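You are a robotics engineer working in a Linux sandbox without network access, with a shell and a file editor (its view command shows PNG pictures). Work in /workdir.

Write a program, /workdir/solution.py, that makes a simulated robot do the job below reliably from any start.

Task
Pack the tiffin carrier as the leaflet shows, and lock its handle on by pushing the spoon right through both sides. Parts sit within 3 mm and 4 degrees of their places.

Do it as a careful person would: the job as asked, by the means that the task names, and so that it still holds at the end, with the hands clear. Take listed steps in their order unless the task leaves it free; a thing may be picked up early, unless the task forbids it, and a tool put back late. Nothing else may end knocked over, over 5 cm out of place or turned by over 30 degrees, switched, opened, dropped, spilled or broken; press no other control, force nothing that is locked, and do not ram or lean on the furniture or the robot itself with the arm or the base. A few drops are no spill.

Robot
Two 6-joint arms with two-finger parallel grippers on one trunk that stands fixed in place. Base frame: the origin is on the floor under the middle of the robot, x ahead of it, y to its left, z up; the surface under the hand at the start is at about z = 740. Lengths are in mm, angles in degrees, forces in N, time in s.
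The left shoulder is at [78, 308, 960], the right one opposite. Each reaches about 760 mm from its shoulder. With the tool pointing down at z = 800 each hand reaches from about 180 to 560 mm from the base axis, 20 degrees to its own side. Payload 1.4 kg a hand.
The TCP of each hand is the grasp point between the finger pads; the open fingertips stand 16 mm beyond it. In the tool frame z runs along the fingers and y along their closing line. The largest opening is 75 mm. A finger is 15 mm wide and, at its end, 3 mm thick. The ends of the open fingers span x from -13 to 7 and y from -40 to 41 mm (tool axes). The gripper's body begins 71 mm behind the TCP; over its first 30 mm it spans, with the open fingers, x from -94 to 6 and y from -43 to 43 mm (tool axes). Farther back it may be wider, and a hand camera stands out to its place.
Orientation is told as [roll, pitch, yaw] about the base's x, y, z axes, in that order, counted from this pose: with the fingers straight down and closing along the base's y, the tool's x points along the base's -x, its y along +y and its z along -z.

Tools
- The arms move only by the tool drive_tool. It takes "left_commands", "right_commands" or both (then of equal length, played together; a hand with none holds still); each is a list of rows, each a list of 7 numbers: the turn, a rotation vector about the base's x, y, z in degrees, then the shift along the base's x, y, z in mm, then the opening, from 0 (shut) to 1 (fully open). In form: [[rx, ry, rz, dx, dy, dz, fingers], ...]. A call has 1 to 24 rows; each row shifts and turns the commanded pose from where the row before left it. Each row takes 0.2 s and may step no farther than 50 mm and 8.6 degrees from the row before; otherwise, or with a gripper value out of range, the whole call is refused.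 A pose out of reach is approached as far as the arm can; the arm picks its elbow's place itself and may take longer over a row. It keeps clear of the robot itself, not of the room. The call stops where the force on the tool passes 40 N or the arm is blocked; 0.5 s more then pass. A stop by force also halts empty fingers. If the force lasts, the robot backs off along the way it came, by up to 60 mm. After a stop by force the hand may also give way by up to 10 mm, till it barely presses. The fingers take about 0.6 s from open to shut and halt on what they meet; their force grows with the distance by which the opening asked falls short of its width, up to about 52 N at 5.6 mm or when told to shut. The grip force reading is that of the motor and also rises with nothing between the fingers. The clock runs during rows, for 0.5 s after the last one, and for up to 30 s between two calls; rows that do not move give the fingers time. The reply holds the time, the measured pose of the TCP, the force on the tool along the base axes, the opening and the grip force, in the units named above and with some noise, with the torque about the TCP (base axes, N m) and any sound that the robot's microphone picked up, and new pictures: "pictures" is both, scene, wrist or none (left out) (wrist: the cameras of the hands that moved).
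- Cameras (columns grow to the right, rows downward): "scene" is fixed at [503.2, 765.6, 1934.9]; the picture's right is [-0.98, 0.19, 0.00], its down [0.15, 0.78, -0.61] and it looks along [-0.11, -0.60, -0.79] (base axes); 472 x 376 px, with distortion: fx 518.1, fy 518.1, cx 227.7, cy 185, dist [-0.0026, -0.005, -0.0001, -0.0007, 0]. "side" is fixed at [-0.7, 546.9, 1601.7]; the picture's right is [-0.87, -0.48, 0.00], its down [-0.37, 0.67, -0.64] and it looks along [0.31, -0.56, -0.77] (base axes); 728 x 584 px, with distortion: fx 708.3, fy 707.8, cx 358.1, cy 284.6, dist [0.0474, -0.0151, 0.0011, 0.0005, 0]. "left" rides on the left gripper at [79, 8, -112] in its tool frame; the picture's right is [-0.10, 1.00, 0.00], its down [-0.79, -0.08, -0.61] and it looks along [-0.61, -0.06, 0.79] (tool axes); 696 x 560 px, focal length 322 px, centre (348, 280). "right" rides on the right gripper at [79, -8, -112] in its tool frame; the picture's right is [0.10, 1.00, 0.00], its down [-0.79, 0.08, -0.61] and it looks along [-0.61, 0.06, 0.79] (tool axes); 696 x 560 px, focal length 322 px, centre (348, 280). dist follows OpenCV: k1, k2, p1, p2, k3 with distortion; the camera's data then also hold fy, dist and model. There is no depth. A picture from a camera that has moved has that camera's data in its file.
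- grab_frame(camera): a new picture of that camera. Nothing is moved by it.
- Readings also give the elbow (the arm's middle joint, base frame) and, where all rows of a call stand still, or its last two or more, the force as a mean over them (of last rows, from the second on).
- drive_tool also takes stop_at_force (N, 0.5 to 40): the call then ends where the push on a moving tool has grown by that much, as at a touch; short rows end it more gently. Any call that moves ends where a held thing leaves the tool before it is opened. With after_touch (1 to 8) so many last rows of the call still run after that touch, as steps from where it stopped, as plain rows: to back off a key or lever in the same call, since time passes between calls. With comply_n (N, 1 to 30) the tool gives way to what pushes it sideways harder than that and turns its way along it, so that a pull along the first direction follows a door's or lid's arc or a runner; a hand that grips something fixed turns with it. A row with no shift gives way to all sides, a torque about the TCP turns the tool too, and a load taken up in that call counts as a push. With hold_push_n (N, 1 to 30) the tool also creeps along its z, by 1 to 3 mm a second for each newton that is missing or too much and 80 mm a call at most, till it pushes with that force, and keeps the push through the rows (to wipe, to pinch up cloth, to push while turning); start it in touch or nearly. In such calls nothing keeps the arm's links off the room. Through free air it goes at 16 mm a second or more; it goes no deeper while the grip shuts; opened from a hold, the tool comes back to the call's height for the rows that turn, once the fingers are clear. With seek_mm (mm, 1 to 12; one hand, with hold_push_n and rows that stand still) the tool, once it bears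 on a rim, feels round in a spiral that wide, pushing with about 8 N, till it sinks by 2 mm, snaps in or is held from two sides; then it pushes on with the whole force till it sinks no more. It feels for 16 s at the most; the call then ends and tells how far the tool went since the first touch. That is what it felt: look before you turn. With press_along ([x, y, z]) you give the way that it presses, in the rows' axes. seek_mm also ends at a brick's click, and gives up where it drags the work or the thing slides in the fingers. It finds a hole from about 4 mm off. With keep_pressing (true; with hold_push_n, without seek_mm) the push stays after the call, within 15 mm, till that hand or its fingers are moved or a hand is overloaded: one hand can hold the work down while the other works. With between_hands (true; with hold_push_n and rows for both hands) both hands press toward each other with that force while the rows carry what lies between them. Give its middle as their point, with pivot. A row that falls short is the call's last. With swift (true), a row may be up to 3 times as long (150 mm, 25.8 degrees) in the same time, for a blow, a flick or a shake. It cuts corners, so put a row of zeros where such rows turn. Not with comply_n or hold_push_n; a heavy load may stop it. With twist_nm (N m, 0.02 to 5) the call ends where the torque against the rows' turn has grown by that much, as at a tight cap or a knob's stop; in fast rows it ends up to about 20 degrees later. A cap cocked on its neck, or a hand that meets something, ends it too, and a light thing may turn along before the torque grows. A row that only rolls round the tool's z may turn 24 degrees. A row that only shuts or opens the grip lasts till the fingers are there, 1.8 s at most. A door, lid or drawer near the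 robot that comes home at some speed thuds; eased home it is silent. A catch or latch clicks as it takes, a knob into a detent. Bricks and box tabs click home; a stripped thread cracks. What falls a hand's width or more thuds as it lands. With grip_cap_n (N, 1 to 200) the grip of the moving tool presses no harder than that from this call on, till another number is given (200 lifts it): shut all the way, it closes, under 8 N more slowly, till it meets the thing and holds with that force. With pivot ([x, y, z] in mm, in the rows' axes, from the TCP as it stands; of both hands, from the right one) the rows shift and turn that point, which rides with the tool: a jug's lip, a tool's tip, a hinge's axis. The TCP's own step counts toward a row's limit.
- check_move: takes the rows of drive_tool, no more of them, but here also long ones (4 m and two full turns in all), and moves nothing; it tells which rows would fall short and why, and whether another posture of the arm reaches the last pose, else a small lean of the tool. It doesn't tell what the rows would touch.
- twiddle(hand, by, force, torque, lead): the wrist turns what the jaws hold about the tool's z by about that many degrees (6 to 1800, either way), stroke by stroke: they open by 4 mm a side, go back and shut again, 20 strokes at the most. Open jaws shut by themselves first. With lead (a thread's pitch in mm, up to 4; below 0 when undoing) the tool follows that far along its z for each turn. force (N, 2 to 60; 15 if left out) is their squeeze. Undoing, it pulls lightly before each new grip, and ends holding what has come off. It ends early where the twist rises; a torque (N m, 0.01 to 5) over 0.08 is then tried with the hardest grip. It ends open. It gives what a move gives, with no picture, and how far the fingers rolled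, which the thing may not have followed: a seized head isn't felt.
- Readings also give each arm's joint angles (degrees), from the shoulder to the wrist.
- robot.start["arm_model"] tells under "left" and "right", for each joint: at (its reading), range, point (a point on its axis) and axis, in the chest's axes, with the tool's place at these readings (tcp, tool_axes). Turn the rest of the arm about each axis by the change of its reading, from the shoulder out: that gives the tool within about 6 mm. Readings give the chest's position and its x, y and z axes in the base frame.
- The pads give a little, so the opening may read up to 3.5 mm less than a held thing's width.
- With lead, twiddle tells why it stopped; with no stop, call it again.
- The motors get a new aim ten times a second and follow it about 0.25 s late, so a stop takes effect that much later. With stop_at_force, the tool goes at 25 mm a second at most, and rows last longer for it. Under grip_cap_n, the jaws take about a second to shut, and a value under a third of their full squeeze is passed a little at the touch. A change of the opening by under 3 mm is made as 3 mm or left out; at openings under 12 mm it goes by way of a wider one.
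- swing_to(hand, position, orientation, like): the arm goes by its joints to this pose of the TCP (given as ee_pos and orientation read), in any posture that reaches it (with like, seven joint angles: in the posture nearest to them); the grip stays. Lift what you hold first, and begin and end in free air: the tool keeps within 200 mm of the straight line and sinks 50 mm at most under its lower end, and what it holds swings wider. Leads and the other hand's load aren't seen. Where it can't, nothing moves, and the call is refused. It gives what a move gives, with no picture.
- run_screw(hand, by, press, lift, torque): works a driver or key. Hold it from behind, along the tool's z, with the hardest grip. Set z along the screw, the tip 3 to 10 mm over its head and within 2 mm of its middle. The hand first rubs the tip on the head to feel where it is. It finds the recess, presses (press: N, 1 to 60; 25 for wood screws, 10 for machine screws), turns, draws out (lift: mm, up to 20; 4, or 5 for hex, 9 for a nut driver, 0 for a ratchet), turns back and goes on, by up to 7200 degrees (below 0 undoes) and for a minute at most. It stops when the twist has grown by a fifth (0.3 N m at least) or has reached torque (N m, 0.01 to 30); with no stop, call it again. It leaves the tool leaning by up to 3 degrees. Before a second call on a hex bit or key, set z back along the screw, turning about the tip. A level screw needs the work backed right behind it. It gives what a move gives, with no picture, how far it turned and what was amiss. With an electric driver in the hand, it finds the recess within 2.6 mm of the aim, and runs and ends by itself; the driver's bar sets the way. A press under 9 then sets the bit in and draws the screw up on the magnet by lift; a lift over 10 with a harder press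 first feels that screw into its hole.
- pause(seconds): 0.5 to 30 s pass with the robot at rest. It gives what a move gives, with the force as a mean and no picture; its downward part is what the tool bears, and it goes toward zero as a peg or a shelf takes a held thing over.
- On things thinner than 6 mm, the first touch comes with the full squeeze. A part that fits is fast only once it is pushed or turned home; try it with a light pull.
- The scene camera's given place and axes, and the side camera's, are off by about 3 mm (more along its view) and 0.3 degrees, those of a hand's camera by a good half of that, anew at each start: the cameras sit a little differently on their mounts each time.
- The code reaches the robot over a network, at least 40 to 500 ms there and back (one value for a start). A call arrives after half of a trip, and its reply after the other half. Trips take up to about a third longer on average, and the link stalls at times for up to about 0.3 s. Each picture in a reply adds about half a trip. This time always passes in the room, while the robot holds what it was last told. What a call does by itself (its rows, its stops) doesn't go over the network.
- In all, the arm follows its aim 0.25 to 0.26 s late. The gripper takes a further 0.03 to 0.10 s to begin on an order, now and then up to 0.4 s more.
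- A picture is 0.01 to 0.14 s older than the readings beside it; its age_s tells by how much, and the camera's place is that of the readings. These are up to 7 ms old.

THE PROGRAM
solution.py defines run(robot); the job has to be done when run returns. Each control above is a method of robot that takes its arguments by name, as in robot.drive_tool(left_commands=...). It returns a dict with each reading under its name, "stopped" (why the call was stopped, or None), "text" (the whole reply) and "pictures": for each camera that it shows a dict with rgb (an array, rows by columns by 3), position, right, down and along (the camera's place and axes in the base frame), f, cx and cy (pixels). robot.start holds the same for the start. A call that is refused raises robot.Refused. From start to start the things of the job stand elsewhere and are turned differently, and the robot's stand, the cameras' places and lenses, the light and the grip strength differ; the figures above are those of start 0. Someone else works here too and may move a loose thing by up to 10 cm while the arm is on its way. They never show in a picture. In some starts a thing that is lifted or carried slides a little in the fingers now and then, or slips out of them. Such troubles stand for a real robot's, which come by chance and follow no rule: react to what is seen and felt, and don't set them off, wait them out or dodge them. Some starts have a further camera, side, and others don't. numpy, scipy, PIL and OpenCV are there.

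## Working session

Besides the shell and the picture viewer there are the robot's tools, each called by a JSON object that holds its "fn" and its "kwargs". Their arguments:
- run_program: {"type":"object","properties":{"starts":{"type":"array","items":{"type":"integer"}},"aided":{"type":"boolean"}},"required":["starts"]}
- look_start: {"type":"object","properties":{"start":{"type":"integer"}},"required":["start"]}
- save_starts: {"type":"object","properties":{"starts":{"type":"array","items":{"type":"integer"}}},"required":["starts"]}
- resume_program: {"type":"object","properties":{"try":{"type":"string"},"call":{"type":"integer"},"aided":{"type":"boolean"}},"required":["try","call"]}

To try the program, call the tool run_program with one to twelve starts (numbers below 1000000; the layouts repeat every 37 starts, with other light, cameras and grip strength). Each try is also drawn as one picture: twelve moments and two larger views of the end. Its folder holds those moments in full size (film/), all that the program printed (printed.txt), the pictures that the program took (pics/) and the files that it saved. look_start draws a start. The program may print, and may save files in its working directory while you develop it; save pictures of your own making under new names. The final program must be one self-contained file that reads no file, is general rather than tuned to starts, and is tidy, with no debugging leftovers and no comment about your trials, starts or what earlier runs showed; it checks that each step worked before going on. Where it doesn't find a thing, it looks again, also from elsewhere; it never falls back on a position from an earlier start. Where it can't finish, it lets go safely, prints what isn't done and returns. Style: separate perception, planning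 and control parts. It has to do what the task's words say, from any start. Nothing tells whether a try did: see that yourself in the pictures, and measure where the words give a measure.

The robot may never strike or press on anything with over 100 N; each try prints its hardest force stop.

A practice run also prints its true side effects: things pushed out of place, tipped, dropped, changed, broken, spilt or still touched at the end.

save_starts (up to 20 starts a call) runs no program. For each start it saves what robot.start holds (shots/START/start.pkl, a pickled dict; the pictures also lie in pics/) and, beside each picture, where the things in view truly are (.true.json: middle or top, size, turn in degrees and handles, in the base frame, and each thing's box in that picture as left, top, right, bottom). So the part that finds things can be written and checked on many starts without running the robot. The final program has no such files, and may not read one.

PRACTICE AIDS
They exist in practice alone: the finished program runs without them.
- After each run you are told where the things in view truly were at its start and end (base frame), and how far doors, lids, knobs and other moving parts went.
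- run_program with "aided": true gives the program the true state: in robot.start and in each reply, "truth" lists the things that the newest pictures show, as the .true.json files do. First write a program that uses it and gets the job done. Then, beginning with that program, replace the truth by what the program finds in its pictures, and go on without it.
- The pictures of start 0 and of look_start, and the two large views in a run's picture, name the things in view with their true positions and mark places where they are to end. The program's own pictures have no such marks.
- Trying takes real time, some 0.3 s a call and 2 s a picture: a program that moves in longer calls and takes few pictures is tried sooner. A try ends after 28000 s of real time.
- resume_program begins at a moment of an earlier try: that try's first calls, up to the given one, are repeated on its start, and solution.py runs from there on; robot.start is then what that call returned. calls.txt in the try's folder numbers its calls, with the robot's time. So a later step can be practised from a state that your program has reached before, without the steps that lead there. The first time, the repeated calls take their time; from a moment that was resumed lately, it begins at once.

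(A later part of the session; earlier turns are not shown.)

```bash
cd /workdir && ls -la . src dev runs && wc -l src/*.py dev/*.py && cat src/10_geometry.py
```

```text
.:
total 100
drwxr-xr-x  9 agent agent  4096 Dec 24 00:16 .
drwxr-xr-x 22 root  root   4096 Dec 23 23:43 ..
drwxr-xr-x  2 agent agent  4096 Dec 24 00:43 dev
drwxr-xr-x  2 agent agent  4096 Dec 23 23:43 pics
drwxr-xr-x 26 agent agent  4096 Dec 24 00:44 runs
drwxr-xr-x 42 agent agent  4096 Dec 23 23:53 shots
-rw-r--r--  1 agent agent 65216 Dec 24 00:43 solution.py
drwxr-xr-x  2 agent agent  4096 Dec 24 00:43 src
drwxr-xr-x  3 agent agent  4096 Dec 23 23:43 start0
drwxr-xr-x  2 agent agent  4096 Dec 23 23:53 v

dev:
total 246124
drwxr-xr-x 2 agent agent      4096 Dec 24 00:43 .
drwxr-xr-x 9 agent agent      4096 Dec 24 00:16 ..
-rw-r--r-- 1 agent agent      3897 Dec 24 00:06 base0.py
-rw-r--r-- 1 agent agent       371 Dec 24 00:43 build.py
-rw-r--r-- 1 agent agent    550729 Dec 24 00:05 cal0.pkl
-rw-r--r-- 1 agent agent      3739 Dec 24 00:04 cal0.py
-rw-r--r-- 1 agent agent      2177 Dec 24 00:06 cal1.py
-rw-r--r-- 1 agent agent      1925 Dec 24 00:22 col0.py
-rw-r--r-- 1 agent agent      2455 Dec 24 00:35 common.py
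-rw-r--r-- 1 agent agent       723 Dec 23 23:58 crop.py
-rw-r--r-- 1 agent agent      8591 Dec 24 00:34 det0.pkl
-rw-r--r-- 1 agent agent      1627 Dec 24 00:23 det0.py
-rw-r--r-- 1 agent agent      1032 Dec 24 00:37 det1.py
-rw-r--r-- 1 agent agent      1163 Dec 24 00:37 det2.py
-rw-r--r-- 1 agent agent      2582 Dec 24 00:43 hooks.py
-rw-r--r-- 1 agent agent       957 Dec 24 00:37 lib.py
-rw-r--r-- 1 agent agent 251341876 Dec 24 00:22 met.pkl
-rw-r--r-- 1 agent agent       992 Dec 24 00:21 met0.py
-rw-r--r-- 1 agent agent      2881 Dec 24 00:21 met1.py
-rw-r--r-- 1 agent agent       515 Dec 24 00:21 met2.py
-rw-r--r-- 1 agent agent       617 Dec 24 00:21 met3.py
-rw-r--r-- 1 agent agent      1322 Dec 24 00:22 met4.py
-rw-r--r-- 1 agent agent      1098 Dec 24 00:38 met5.py
-rw-r--r-- 1 agent agent       893 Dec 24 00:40 met6.py
-rw-r--r-- 1 agent agent      1131 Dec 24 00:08 ortho.py
-rw-r--r-- 1 agent agent       581 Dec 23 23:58 show.py
-rw-r--r-- 1 agent agent       262 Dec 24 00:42 t.py
-rw-r--r-- 1 agent agent       984 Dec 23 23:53 tab.py
-rw-r--r-- 1 agent agent      3099 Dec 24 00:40 tables.pkl
-rw-r--r-- 1 agent agent       789 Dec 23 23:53 tile.py
-rw-r--r-- 1 agent agent       213 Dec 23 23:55 truth.py
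-rw-r--r-- 1 agent agent      1267 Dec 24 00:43 view.py
-rw-r--r-- 1 agent agent      2620 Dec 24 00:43 x1.py

runs:
total 104
drwxr-xr-x 26 agent agent 4096 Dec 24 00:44 .
drwxr-xr-x  9 agent agent 4096 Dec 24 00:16 ..
drwxr-xr-x  3 agent agent 4096 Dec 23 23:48 002_start1
drwxr-xr-x  4 agent agent 4096 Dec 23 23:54 004_start0
drwxr-xr-x  4 agent agent 4096 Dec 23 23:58 005_start4
drwxr-xr-x  4 agent agent 4096 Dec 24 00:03 006_start18
drwxr-xr-x  4 agent agent 4096 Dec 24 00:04 006_start29
drwxr-xr-x  4 agent agent 4096 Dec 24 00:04 006_start4
drwxr-xr-x  4 agent agent 4096 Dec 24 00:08 007_start22
drwxr-xr-x  4 agent agent 4096 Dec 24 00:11 008_start19
drwxr-xr-x  4 agent agent 4096 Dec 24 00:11 008_start5
drwxr-xr-x  4 agent agent 4096 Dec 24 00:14 009_start19
drwxr-xr-x  4 agent agent 4096 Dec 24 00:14 009_start5
drwxr-xr-x  4 agent agent 4096 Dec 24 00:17 010_start11
drwxr-xr-x  4 agent agent 4096 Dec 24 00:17 010_start13
drwxr-xr-x  4 agent agent 4096 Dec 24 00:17 010_start17
drwxr-xr-x  4 agent agent 4096 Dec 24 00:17 010_start20
drwxr-xr-x  4 agent agent 4096 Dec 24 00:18 010_start24
drwxr-xr-x  4 agent agent 4096 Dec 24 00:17 010_start25
drwxr-xr-x  4 agent agent 4096 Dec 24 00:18 010_start3
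drwxr-xr-x  4 agent agent 4096 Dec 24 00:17 010_start31
drwxr-xr-x  4 agent agent 4096 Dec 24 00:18 010_start33
drwxr-xr-x  4 agent agent 4096 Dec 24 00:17 010_start34
drwxr-xr-x  4 agent agent 4096 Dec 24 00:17 010_start36
drwxr-xr-x  4 agent agent 4096 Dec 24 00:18 010_start8
drwxr-xr-x  4 agent agent 4096 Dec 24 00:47 011_start4

src:
total 76
drwxr-xr-x 2 agent agent  4096 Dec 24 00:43 .
drwxr-xr-x 9 agent agent  4096 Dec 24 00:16 ..
-rw-r--r-- 1 agent agent 10379 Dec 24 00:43 10_geometry.py
-rw-r--r-- 1 agent agent  8423 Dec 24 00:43 20_shapes.py
-rw-r--r-- 1 agent agent  8155 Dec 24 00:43 30_estimate.py
-rw-r--r-- 1 agent agent 19276 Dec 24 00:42 40_vision.py
-rw-r--r-- 1 agent agent  6476 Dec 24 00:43 50_planning.py
-rw-r--r-- 1 agent agent  3214 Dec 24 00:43 60_hand.py
-rw-r--r-- 1 agent agent  1634 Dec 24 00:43 70_job.py
  248 src/10_geometry.py
  165 src/20_shapes.py
  188 src/30_estimate.py
  368 src/40_vision.py
  118 src/50_planning.py
   69 src/60_hand.py
   38 src/70_job.py
   75 dev/base0.py
    6 dev/build.py
   66 dev/cal0.py
   29 dev/cal1.py
   26 dev/col0.py
   38 dev/common.py
   16 dev/crop.py
   30 dev/det0.py
   20 dev/det1.py
   26 dev/det2.py
   48 dev/hooks.py
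   19 dev/lib.py
   17 dev/met0.py
   43 dev/met1.py
   10 dev/met2.py
   14 dev/met3.py
   16 dev/met4.py
   20 dev/met5.py
   17 dev/met6.py
   15 dev/ortho.py
   13 dev/show.py
    3 dev/t.py
   18 dev/tab.py
   16 dev/tile.py
    7 dev/truth.py
   18 dev/view.py
   31 dev/x1.py
 1851 total
"""Packs the tiffin carrier and locks its handle on with the spoon.

Perception fits outline models of the parts to the hand cameras' pictures; one
Kalman filter holds the places of the parts and the errors of both arms.
Planning searches for grasps and paths that are in reach and clear of the room.
Control drives the soft arms along them and checks each step by sight.

Lengths are in mm and angles in degrees. Poses are 4 x 4 matrices. A twist is
a small turn and shift [rx, ry, rz, dx, dy, dz], with the turn in radians.
"""
import functools
import itertools
import math

import cv2
import numpy as np
from scipy.linalg import block_diag
from scipy.ndimage import gaussian_filter
from scipy.spatial import ConvexHull, cKDTree
from scipy.spatial.transform import Rotation

# =============================================================================
# Geometry
# =============================================================================

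DEG = np.pi / 180
UP = np.array([0.0, 0.0, 1.0])
FINGERS_DOWN = np.diag([-1.0, 1.0, -1.0, 1.0])


def pose(shift=(0, 0, 0), turn=(0, 0, 0)):
    """The pose with this origin and this rotation vector."""
    result = np.eye(4)
    result[:3, :3] = cv2.Rodrigues(np.asarray(turn, float) * DEG)[0]
    result[:3, 3] = shift
    return result


def yawed(angle):
    return pose(turn=(0, 0, angle))


def shifted(place, shift):
    """The pose moved along the base axes."""
    result = place.copy()
    result[..., :3, 3] += shift
    return result


def inverse(place):
    result = np.eye(4)
    result[:3, :3] = place[:3, :3].T
    result[:3, 3] = -place[:3, 3] @ place[:3, :3]
    return result


def apply(place, points):
    return np.asarray(points, float) @ place[:3, :3].T + place[:3, 3]


def turn_of(matrix):
    return Rotation.from_matrix(matrix[:3, :3]).as_rotvec() / DEG


def yaw_of(place):
    return np.arctan2(place[1, 0], place[0, 0]) / DEG


def tilt_of(place):
    return np.arccos(np.clip(place[2, 2], -1, 1)) / DEG


def unit(vectors):
    return vectors / (np.linalg.norm(vectors, axis=-1, keepdims=True) + 1e-12)


def twisted(twist):
    return pose(twist[3:], twist[:3] / DEG)


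def adjoint(place):
    """Takes a twist in the pose's own axes to the same twist in its parent's."""
    result = np.zeros((6, 6))
    result[:3, :3] = result[3:, 3:] = place[:3, :3]
    x, y, z = place[:3, 3]
    result[3:, :3] = np.array([[0, -z, y], [z, 0, -x], [-y, x, 0]]) @ place[:3, :3]
    return result


def spread(tilt, yaw, level, height):
    """Standard deviations of a twist."""
    return np.array([tilt * DEG, tilt * DEG, yaw * DEG, level, level, height])


def between(start, end, step, turn_step=5.0):
    """Evenly spaced poses on the straight way from start to end, without start."""
    shift = end[:3, 3] - start[:3, 3]
    turn = turn_of(end[:3, :3] @ start[:3, :3].T)
    count = int(max(np.linalg.norm(shift) / step, np.linalg.norm(turn) / turn_step)) + 1
    shares = np.arange(1, count + 1)[:, None] / count
    result = np.tile(np.eye(4), (count, 1, 1))
    result[:, :3, :3] = Rotation.from_rotvec(shares * turn * DEG).as_matrix() @ start[:3, :3]
    result[:, :3, 3] = start[:3, 3] + shares * shift
    return result


class Hull:
    """A convex solid."""

    def __init__(self, corners):
        self.corners = np.array(corners, float)
        self.planes = np.unique(ConvexHull(self.corners).equations.round(5), axis=0)

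    def distance(self, points):
        return (points @ self.planes[:, :3].T + self.planes[:, 3]).max(axis=-1)

    def hides(self, eye, points, margin):
        """Whether the solid, grown by margin, lies between the eye and each point."""
        at_eye = self.planes[:, :3] @ eye + self.planes[:, 3] - margin
        rate = (points - eye) @ self.planes[:, :3].T + 1e-9
        share = -at_eye / rate
        enters = np.where(rate < 0, share, 0).max(axis=1)
        leaves = np.where(rate > 0, share, 1).min(axis=1)
        return np.maximum(enters, 0) < np.minimum(leaves, 1)


class Box(Hull):
    def __init__(self, xs, ys, zs):
        super().__init__(list(itertools.product(xs, ys, zs)))
        self.middle = self.corners.mean(axis=0)
        self.half = np.ptp(self.corners, axis=0) / 2

    def distance(self, points):
        out = np.abs(points - self.middle) - self.half
        return np.linalg.norm(np.maximum(out, 0), axis=-1) + np.minimum(out.max(axis=-1), 0)


class Tube:
    """A round wall about the z axis, or a full cylinder where inner is 0."""

    def __init__(self, inner, outer, bottom, top):
        self.inner, self.outer = inner or -outer, outer
        self.bottom, self.top = bottom, top
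        self.corners = np.array(list(itertools.product(*[(-outer, outer)] * 2, (bottom, top))))

    def distance(self, points):
        radius, z = np.hypot(points[..., 0], points[..., 1]), points[..., 2]
        across = np.maximum(self.inner - radius, radius - self.outer)
        along = np.maximum(self.bottom - z, z - self.top)
        return (np.hypot(np.maximum(across, 0), np.maximum(along, 0))
                + np.minimum(np.maximum(across, along), 0))

    def hides(self, eye, points, margin):
        ray = points - eye + 1e-9
        levels = np.array([[self.bottom - margin], [self.top + margin]])
        first, last = np.sort(np.clip((levels - eye[2]) / ray[:, 2], 0, 1), axis=0)
        nearest = np.clip(-(ray[:, :2] @ eye[:2]) / (ray[:, :2] ** 2).sum(axis=1), first, last)
        radii = [np.linalg.norm(eye[:2] + s[:, None] * ray[:, :2], axis=1)
                 for s in (first, last, nearest)]
        return ((first < last) & (radii[2] < self.outer + margin)
                & (np.maximum(radii[0], radii[1]) > self.inner - margin))


class Balls:
    def __init__(self, middles, radius):
        self.tree, self.radius = cKDTree(middles), radius
        self.corners = np.vstack([middles - radius, middles + radius])

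    def distance(self, points):
        return self.tree.query(points)[0] - self.radius


class Chain:
    """The kinematics of one arm: a swivel, three parallel joints, and a wrist of two."""

    JOINTS = [0, 1, 3, 4, 5, 6]
    LINK_MASSES = np.array([1.4, 1.0, 0.45, 0.4, 0.7])
    BALL_RADIUS = 42.0

    def __init__(self, model, chest):
        self.points = np.array(model["point"])[self.JOINTS] + chest
        self.axes = unit(np.array(model["axis"])[self.JOINTS])
        self.limits = np.array(model["range"])[self.JOINTS]
        self.zero = np.array(model["at"])[self.JOINTS]
        self.tool = pose(np.array(model["tcp"]) + chest, turn_of(np.array(model["tool_axes"]).T))
        # Restate the model in the square posture: upper arm up, forearm ahead, tool down.
        square = np.array([0.0, 0.0, 90.0, 90.0, 90.0, 0.0])
        self.tool, self.points, self.axes = self.forward(square)
        self.zero = square
        self.wrist = np.r_[self.points[5, :2], self.points[4, 2]]
        self.senses = np.sign(self.axes.sum(axis=1))
        # In the arm's plane, a link is the complex number: height + i * reach.
        self.links = np.diff(np.vstack([self.points[:4], self.wrist]), axis=0) @ [1j, 0, 1]

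    def forward(self, joints):
        """The tool's pose, and a point on each joint's axis with its direction."""
        moved, points, axes = np.eye(4), [], []
        for point, axis, angle in zip(self.points, self.axes, joints - self.zero):
            points.append(apply(moved, point))
            axes.append(moved[:3, :3] @ axis)
            turn = pose(turn=axis * angle)
            turn[:3, 3] = point - turn[:3, :3] @ point
            moved = moved @ turn
        return moved @ self.tool, np.array(points), np.array(axes)

    def weight_torques(self, joints, load=0.0, load_at=(0, 0, 0)):
        """The torques (N m) that the arm's weight and a load (kg) put on the joints."""
        tool, points, axes = self.forward(joints)
        middles = np.array([points[1:3].mean(axis=0), points[2:4].mean(axis=0), points[4],
                            points[5], points[5] + 40 * tool[:3, 2], apply(tool, load_at)])
        weights = -9.81e-3 * np.r_[self.LINK_MASSES, load][:, None] * UP
        return np.array([axes[j] @ np.cross(middles - points[j], weights)[max(j - 1, 0):].sum(0)
                         for j in range(6)])

    def solve(self, tools, errors=0.0):
        """Joint angles for a stack of tool poses, and how far each posture is from a limit."""
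        turns = tools[:, :3, :3]
        wrist = tools[:, :3, 3] + turns @ apply(inverse(self.tool), self.wrist) - self.points[0]
        swivel = np.arctan2(wrist[:, 1], wrist[:, 0])
        ahead = np.c_[np.cos(swivel), np.sin(swivel), 0 * swivel]
        aside = np.cross(UP, ahead)
        fingers = turns[:, :, 2]
        lean = np.arcsin(np.clip((fingers * aside).sum(axis=1), -1, 1))
        pitch = np.arctan2((fingers * ahead).sum(axis=1), -fingers[:, 2])
        roll = np.arctan2((turns[:, :, 0] * aside).sum(axis=1),
                          (turns[:, :, 1] * aside).sum(axis=1))
        shoulder, upper, fore, hand = self.links
        span = (wrist[:, 2] + 1j * np.hypot(wrist[:, 0], wrist[:, 1])
                - shoulder - hand * np.exp(-1j * pitch))
        cosine = (abs(span) ** 2 - abs(upper) ** 2 - abs(fore) ** 2) / (2 * abs(upper * fore))
        bend = np.arccos(np.clip(cosine, -1, 1))
        second = np.angle(span / (abs(upper) + abs(fore) * np.exp(1j * bend)) / upper)
        third = bend - np.angle(fore / upper)
        angles = np.c_[swivel, second, third, -pitch - second - third, lean, -roll] / DEG
        joints = self.zero + angles * self.senses
        least, greatest = self.limits.T + errors
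        room = np.minimum(joints - least, greatest - joints).min(axis=1)
        return joints, np.minimum(room, (abs(upper) + abs(fore) - abs(span) - 2) / 3)

    def balls(self, joints):
        """For a stack of joint angles, the middles of balls that cover forearm and wrist."""
        angles = (joints - self.zero) * self.senses * DEG
        turns = np.exp(1j * np.cumsum(angles[:, 1:4], axis=1))
        elbow, bend, wrist = (self.links[0] + np.cumsum(self.links[1:] * turns, axis=1)).T
        flat = np.array([*np.linspace(elbow, bend, 6), wrist, wrist + 68j * turns[:, 2]]).T
        return self.points[0] + np.stack([flat.imag * np.cos(angles[:, :1]),
                                          flat.imag * np.sin(angles[:, :1]), flat.real], axis=-1)
```

```bash
cd /workdir && cat src/20_shapes.py src/30_estimate.py
```

```text
# =============================================================================
# The shapes of the parts and of the gripper
# =============================================================================

TABLE_TOP = 740.0


def ring(radius, z, ridge=0.0, count=48):
    """Outline samples: rows of a point, its tangent, and the width of a bright ridge or 0."""
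    angles = np.linspace(0, 2 * np.pi, count, endpoint=False)
    cos, sin, ones = np.cos(angles), np.sin(angles), np.ones(count)
    return np.c_[radius * cos, radius * sin, z * ones, -sin, cos, 0 * ones, ridge * ones]


def lines(corners, spacing=5.0, closed=False):
    """Outline samples along the straight lines through these corners."""
    corners = np.array(list(corners) + list(corners[:1]) * closed, float)
    samples = []
    for start, end in zip(corners[:-1], corners[1:]):
        count = max(2, round(np.linalg.norm(end - start) / spacing))
        samples += [np.r_[start + (end - start) * (k + 0.5) / count, unit(end - start), 0]
                    for k in range(count)]
    return np.array(samples)


def mirrored(samples, axis):
    signs = np.ones(7)
    signs[[axis, axis + 3]] = -1
    return np.vstack([samples, samples * signs])


def both_ends(xs, ys, zs):
    return [Box(xs, ys, zs), Box(-np.array(xs), ys, zs)]


def disc(inner, outer, z):
    return np.vstack([ring(radius, z, count=count)
                      for radius, count in zip(np.linspace(inner, outer, 3), (5, 9, 16))])


class Shape:
    """A kind of thing in its own axes: z up from the middle of its foot, x along its length.

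    Its patches are pairs of a colour and the points where that colour shows. Its symmetry
    is the least turn that leaves it the same, or 0 if it is round.
    """

    def __init__(self, outline, solids, patches, radius, symmetry=0):
        self.outline, self.solids = np.vstack(outline), solids
        self.patches = [(colour, points[:, :3]) for colour, points in patches]
        self.radius, self.symmetry = radius, symmetry
        self.points = np.vstack([self.outline[::3, :3], self.outline[::3, :3] * (1, 1, 0)])


TIN_HEIGHT, TIN_WALL = 44.0, 51.7
CUP_HEIGHT = 26.0
SLOT_HEIGHT = 194.5
FRAME_HEIGHT = 212.0
REST_HEIGHT = 16.0


def tin(food=None):
    rim, wall = ring(TIN_WALL, 43.1, 2.4, 72), Tube(51, 52.4, 4, 43)
    if not food:
        return Shape([rim, ring(52.9, 43.1), ring(51.2, 4.6)], [wall, Tube(0, 50, 0, 4.5)],
                     [("steel", disc(6, 45, 44.5)), ("no steel", ring(61, 44.5, count=24))], 53)
    return Shape([rim, ring(52.2, 16.4, count=32), ring(52.2, 29, count=32)],
                 [wall, Tube(0, 50, 0, 24)],
                 [(food, disc(6, 45, 44.5)), ("no " + food, ring(61, 44.5, count=24))], 53)


def cup(food):
    return Shape([ring(20.15, 25.3, 2, 32), ring(21.2, 25.3, count=32)],
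                 [Tube(19.4, 20.8, 0, 25), Tube(0, 20, 0, 20)],
                 [(food, disc(3, 15, 26.5)), ("no " + food, ring(27, 26.5, count=24))], 21)


LID = Shape([ring(52.9, 6.3, count=72), ring(10, 25, count=20), ring(11, 10.4, count=20)],
            [Tube(0, 52.5, 0, 6), Tube(0, 25, 0, 9), Tube(0, 10.4, 0, 25.2)],
            [("black", disc(1, 6, 26)), ("steel", disc(28, 46, 10)),
             ("no steel", ring(62, 7, count=24))], 53)
UPRIGHT = np.vstack([
    mirrored(lines([(57.8, 12, 12), (57.8, 12, 170)], 14), 1),
    mirrored(lines([(56, 12, 12), (56, 12, 205)], 14), 1),
    lines([(57.8, -12, 170), (57.8, -12, 206), (57.8, -8, 212),
           (57.8, 8, 212), (57.8, 12, 206), (57.8, 12, 170)], 5),
    lines([(57.8, -7.5, 191), (57.8, -7.5, 198), (57.8, 7.5, 198), (57.8, 7.5, 191)], 4, True)])
FRAME = Shape(
    [ring(56.8, 12), ring(50.3, 7.5), mirrored(UPRIGHT, 0)],
    [Tube(0, 57, 0, 7), Tube(51, 57, 0, 12)] + both_ends((56, 58), (-12, 12), (0, 211)),
    [("steel", disc(6, 48, 12.5)), ("no steel", ring(66, 12.5, count=24))], 57, 180)
HANDLE_END = np.vstack([
    lines([(62, -16, 0), (62, -16, 34), (62, 16, 34), (62, 16, 0)], 5, True),
    lines([(62, -7.5, 10.5), (62, -7.5, 17.5), (62, 7.5, 17.5), (62, 7.5, 10.5)], 3, True),
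    mirrored(lines([(52, 16, 0), (52, 16, 31.5)]), 1),
    lines([(45, -7, 34), (45, -7, 66), (45, 7, 66), (45, 7, 34)], 5, True)])
HANDLE = Shape(
    [mirrored(lines([(-62, 16, 34), (62, 16, 34)], 7), 1), mirrored(HANDLE_END, 0),
     mirrored(lines([(-38, 7.5, 68.3), (38, 7.5, 68.3)], 7), 1),
     mirrored(lines([(-38, 7.5, 55.7), (38, 7.5, 55.7)], 7), 1)],
    [Box((-62, 62), (-16, 16), (31.5, 34)), Box((-42, 42), (-7.5, 7.5), (55.7, 68.3))]
    + both_ends((52, 62), (-16, 16), (0, 34)) + both_ends((42, 45), (-7, 7), (32, 66)),
    [("black", lines([(-38, 0, 69), (38, 0, 69)])),
     ("no black", mirrored(lines([(-38, 22, 69), (38, 22, 69)], 10), 1))], 30, 180)
SPOON = Shape(
    [mirrored(lines([(45, 5.9, 6), (-79, 5.9, 6)]), 1),
     lines([(-79, -5.9, 6), (-91, -2, 5.7), (-91, 2, 5.7), (-79, 5.9, 6)], 2),
     lines(ring(1, 8, count=20)[:, :3] * (22.1, 15.6, 1) + (69, 0, 0), closed=True)],
    [Box((-91, 47), (-5.9, 5.9), (4, 6.3)), Box((53, 85), (-11, 11), (0, 7.5))],
    [("steel", lines([(-80, 0, 7), (45, 0, 7)], 10)),
     ("no steel", mirrored(lines([(-80, 13, 7), (30, 13, 7)], 15), 1)),
     ("steel", disc(3, 10, 8)[:, :3] + (69, 0, 0)),
     ("no steel", ring(28, 8, count=12)[:, :3] + (69, 0, 0))], 0, 360)
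REST = Shape(
    [mirrored(lines([(-60, 17.7, 4.3), (60, 17.7, 4.3)], 8), 1),
     mirrored(lines([(45, -18, 20), (45, 18, 20), (55, 18, 20), (55, -18, 20)], 4, True), 0)],
    [Box((-60, 60), (-18, 18), (0, 4))] + both_ends((45, 55), (-18, 18), (0, 20)),
    [("wood", mirrored(lines([(-54, 14, 5), (54, 14, 5)], 9), 1)),
     ("wood", mirrored(mirrored(lines([(50, 9, 20.5), (50, 17, 20.5)], 2), 0), 1))], 0, 180)
LEAFLET = Shape(
    [lines([(-210, 38, 265), (-210, -96, 4.5), (210, -96, 4.5), (210, 38, 265)], 12)],
    [Hull([(x, y, z) for x in (-210, 210) for y, z in ((-96, 0), (96, 0), (38, 265))])],
    [("steel", lines([(-200, -91, 16), (200, -91, 16)], 20)),
     ("no steel", lines([(-200, -108, 0), (200, -108, 0)], 20)),
     ("steel", mirrored(lines([(200, -91, 16), (200, -70, 58)], 10), 0)),
     ("no steel", mirrored(lines([(222, -96, 0), (222, -86, 20)]), 0))], 0, 360)

SHAPES = {"rice tin": tin("yellow"), "bean tin": tin("red"), "spinach tin": tin("green"),
          "lid": LID, "empty tin": tin(), "frame": FRAME, "pickle cup": cup("red"),
          "curd cup": cup("steel"), "handle": HANDLE, "rest": REST, "spoon": SPOON,
          "leaflet": LEAFLET}

# A finger's cross-sections in the tool's axes: z, least x, greatest x, thickness.
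FINGER_SECTIONS = [(16, -5, 6, 2), (0, -20, 6, 5), (-20, -39, 6, 11), (-32, -50, 6, 17),
                   (-43, -65, 6, 23), (-52, -95, 6, 27), (-66, -95, 6, 27)]
HAND_SOLIDS = [Box((-97, 6), (-43, 43), (-90, -66)), Box((-94, -15), (-29, 29), (-106, -90)),
               Box((-73, -15), (-29, 29), (-175, -106))]
CAMERA_SOLIDS = [Box((-16, 75), (-12, 12), (-126, -114)), Box((72, 100), (-21, 21), (-135, -106))]
TRUNK_SOLIDS = [Box((-200, 175), (-435, 435), (790, 870)), Tube(0, 60, 860, 1900)]
SHOULDER_SOLID = Tube(0, 75, -60, 90)


@functools.lru_cache(maxsize=None)
def finger_solids(opening):
    return [Hull([(x, side * (opening / 2 + y), z) for z, least, greatest, thickness in pair
                  for x in (least, greatest) for y in (0, thickness)])
            for side in (-1, 1) for pair in zip(FINGER_SECTIONS[:-1], FINGER_SECTIONS[1:])]


@functools.lru_cache(maxsize=None)
def hand_balls(opening):
    """Rows of a middle and a radius that cover the gripper, with more to spare farther back."""
    sections, balls = np.array(FINGER_SECTIONS[::-1]).T, []
    for z in (16, 10, 3, -5, -14, -23, -32, -42, -52):
        least, greatest, thickness = (np.interp(z, sections[0], row) for row in sections[1:])
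        balls += [(x, side * (opening / 2 + y), z, 0) for side in (-1, 1) for y in (0, thickness)
                  for x in np.linspace(least, greatest, 2 + int((greatest - least) / 18))]
    balls += [(x, y, -78, 11) for x in np.linspace(-88, -3, 6) for y in np.linspace(-34, 34, 5)]
    balls += [(-44, 0, z, 28) for z in (-105, -125, -145)] + [(-84, 0, -98, 12)]
    balls += [(x, 0, -120, 10) for x in range(0, 75, 15)] + [(86, y, -120, 17) for y in (-8, 8)]
    balls = np.array(balls, float)
    balls[:, 3] += 1 + 0.03 * np.linalg.norm(balls[:, :3] - (0, 0, 16), axis=1)
    return balls


# =============================================================================
# Perception: the estimate of where the arms and the things are
# =============================================================================


class Belief:
    """A Kalman filter's state: the arms' errors and small corrections to all poses."""

    def __init__(self):
        self.mean, self.covariance, self.bodies = np.zeros(0), np.zeros((0, 0)), []

    def add(self, mean, deviations):
        start = len(self.mean)
        self.mean = np.r_[self.mean, mean]
        self.covariance = block_diag(self.covariance, np.diag(np.square(deviations)))
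        return slice(start, len(self.mean))

    def fade(self, part, kept, deviations):
        """Keeps that share of what is known of some entries, and adds new doubt."""
        self.mean[part] *= kept
        self.covariance[part] *= kept
        self.covariance[:, part] *= kept
        self.covariance[part, part] += np.diag(np.square(deviations))

    def update(self, measure, rounds=3):
        """Takes in a measurement of a pose.

        measure() gives, for the present mean, the misses, their weights, their slopes
        by a twist of the pose, and that twist's slopes by the state.
        """
        before = self.mean
        for _ in range(rounds):
            misses, weights, slopes, jacobian = measure()
            information = slopes.T @ (weights[:, None] * slopes)
            shared = self.covariance @ jacobian.T
            gain = shared @ np.linalg.inv(np.eye(6) + information @ jacobian @ shared)
            misses = misses + slopes @ jacobian @ (self.mean - before)
            self.mean = before + gain @ slopes.T @ (weights * misses)
        covariance = self.covariance - gain @ information @ shared.T
        self.covariance = (covariance + covariance.T) / 2
        for body in self.bodies:
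            body.local = body.local @ twisted(self.mean[body.part])
            self.mean[body.part] = 0

    def saved(self):
        return self.mean.copy(), self.covariance.copy(), [body.local for body in self.bodies]

    def restore(self, saved):
        self.mean, self.covariance = saved[0].copy(), saved[1].copy()
        for body, local in zip(self.bodies, saved[2]):
            body.local = local


class Body:
    """Something with an estimated pose, on its own or riding on a parent."""

    def __init__(self, belief, local, deviations, parent=None):
        self.belief, self.local, self.parent = belief, local, parent
        self.part = belief.add(np.zeros(6), deviations)
        belief.bodies.append(self)

    def locate(self):
        """The pose, and the slopes of its twist (base axes) by the state."""
        place, jacobian = self.parent_located()
        place = place @ self.local @ twisted(self.belief.mean[self.part])
        jacobian[:, self.part] = adjoint(place)
        return place, jacobian

    def parent_located(self):
        if self.parent:
            return self.parent.locate()
        return np.eye(4), np.zeros((6, len(self.belief.mean)))

    @property
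    def place(self):
        return self.locate()[0]

    def seen_from(self, other):
        """The pose in the other's axes, and the slopes of its own twist by the state."""
        (place, jacobian), (base, base_jacobian) = self.locate(), other.locate()
        return inverse(base) @ place, adjoint(inverse(place)) @ (jacobian - base_jacobian)

    def attach(self, parent):
        """Changes the parent and keeps the pose, with all that is known of it."""
        belief, (place, jacobian) = self.belief, self.locate()
        self.parent = parent
        base, base_jacobian = self.parent_located()
        self.local = inverse(base) @ place
        change = np.eye(len(belief.mean))
        change[self.part] = adjoint(inverse(place)) @ (jacobian - base_jacobian)
        belief.covariance = change @ belief.covariance @ change.T

    def doubt(self, deviations, riders=(), about=None):
        """Allows for a motion of this size, in its own or given axes, which the riders share."""
        motion = adjoint(self.place if about is None else about) * deviations
        shared = np.zeros((len(self.belief.mean), 6))
        for body in [self, *riders]:
            shared[body.part] = adjoint(inverse(body.place)) @ motion
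        self.belief.covariance += shared @ shared.T

    def restart(self, local, deviations, parent=None):
        self.parent, self.local = parent, local
        self.belief.fade(self.part, 0, deviations)


class Thing(Body):
    def __init__(self, belief, name):
        super().__init__(belief, np.eye(4), np.zeros(6))
        self.name, self.shape, self.found = name, SHAPES[name], False


class Arm:
    """Where a hand truly is: its joints have offsets, bend under load and have play."""

    WANDER = np.array([0.10, 0.10, 0.12, 0.15, 0.12, 0.12])

    def __init__(self, belief, side, start):
        self.belief, self.side = belief, side
        self.chain = Chain(start["arm_model"][side], np.array(start["chest position"]))
        self.offset = belief.add(np.zeros(6), [1.0, 1.5, 2.5, 3.5, 2.5, 4.0])
        self.flex = belief.add([0, 0.05, 0.3, 0.3, 0.1, 0.1], [0, 0.08, 0.15, 0.25, 0.25, 0.3])
        self.play = belief.add([-0.15, -0.04, -0.06, -0.06, -0.05, -0.06], [0.06] * 6)
        self.wander = belief.add(np.zeros(6), self.WANDER)
        self.shoulder = Body(belief, pose(self.chain.points[0]), spread(0.3, 0.1, 10, 10))
        self.load, self.load_at = 0.0, np.zeros(3)
        self.joints = self.command = self.chain.solve(read_pose(start, side)[None])[0][0]
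        self.read(start)
        self.mount = inverse(read_pose(start, side)) @ camera_pose(start["pictures"][side])
        self.camera = Body(belief, self.mount, spread(0.2, 0.2, 1.5, 2.0), self)

    def read(self, reply):
        self.opening = reply[self.side + "_gripper_width"]
        self.stands_at(read_pose(reply, self.side))

    def stands_at(self, reading):
        """Takes in the tool's pose as the motors tell it."""
        before, self.joints = self.joints, self.chain.solve(reading[None])[0][0]
        self.torques = self.chain.weight_torques(self.joints, self.load, self.load_at)
        self.pull = np.tanh((self.command - self.joints) / 0.15)
        travel = np.linalg.norm(self.joints - before)
        kept = np.exp(-travel / 40 - min(travel, 0.5) / 5)
        self.belief.fade(self.wander, kept, self.WANDER * np.sqrt(1 - kept ** 2))

    def joint_errors(self, torques, pull=0.0):
        mean = self.belief.mean
        return (mean[self.offset] + mean[self.flex] * torques + mean[self.play] * pull
                + mean[self.wander])

    @property
    def base(self):
        return self.shoulder.place @ pose(-self.chain.points[0])

    def true_joints(self, tools):
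        return self.chain.solve(inverse(self.base) @ tools, self.joint_errors(self.torques))

    def readings_at(self, tools):
        """What the joints read when the tool truly is at these poses."""
        return np.array([
            joints - self.joint_errors(self.chain.weight_torques(
                joints - self.joint_errors(self.torques), self.load, self.load_at))
            for joints in self.true_joints(tools)[0]])

    def locate(self):
        base, jacobian = self.shoulder.locate()
        base = base @ pose(-self.chain.points[0])
        tool, points, axes = self.chain.forward(
            self.joints + self.joint_errors(self.torques, self.pull))
        twists = adjoint(base) @ np.c_[axes, np.cross(points, axes)].T * DEG
        jacobian[:, self.offset] = jacobian[:, self.wander] = twists
        jacobian[:, self.flex] = twists * self.torques
        jacobian[:, self.play] = twists * self.pull
        return base @ tool, jacobian

    @property
    def place(self):
        return self.locate()[0]


def read_pose(reply, side):
    turn = Rotation.from_euler("xyz", reply[side + "_orientation"], degrees=True)
    return pose(reply[side + "_ee_pos"], turn.as_rotvec() / DEG) @ FINGERS_DOWN


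def camera_pose(data):
    axes = np.array([data["right"], data["down"], data["along"]]).T
    return pose(data["position"], turn_of(axes))
```

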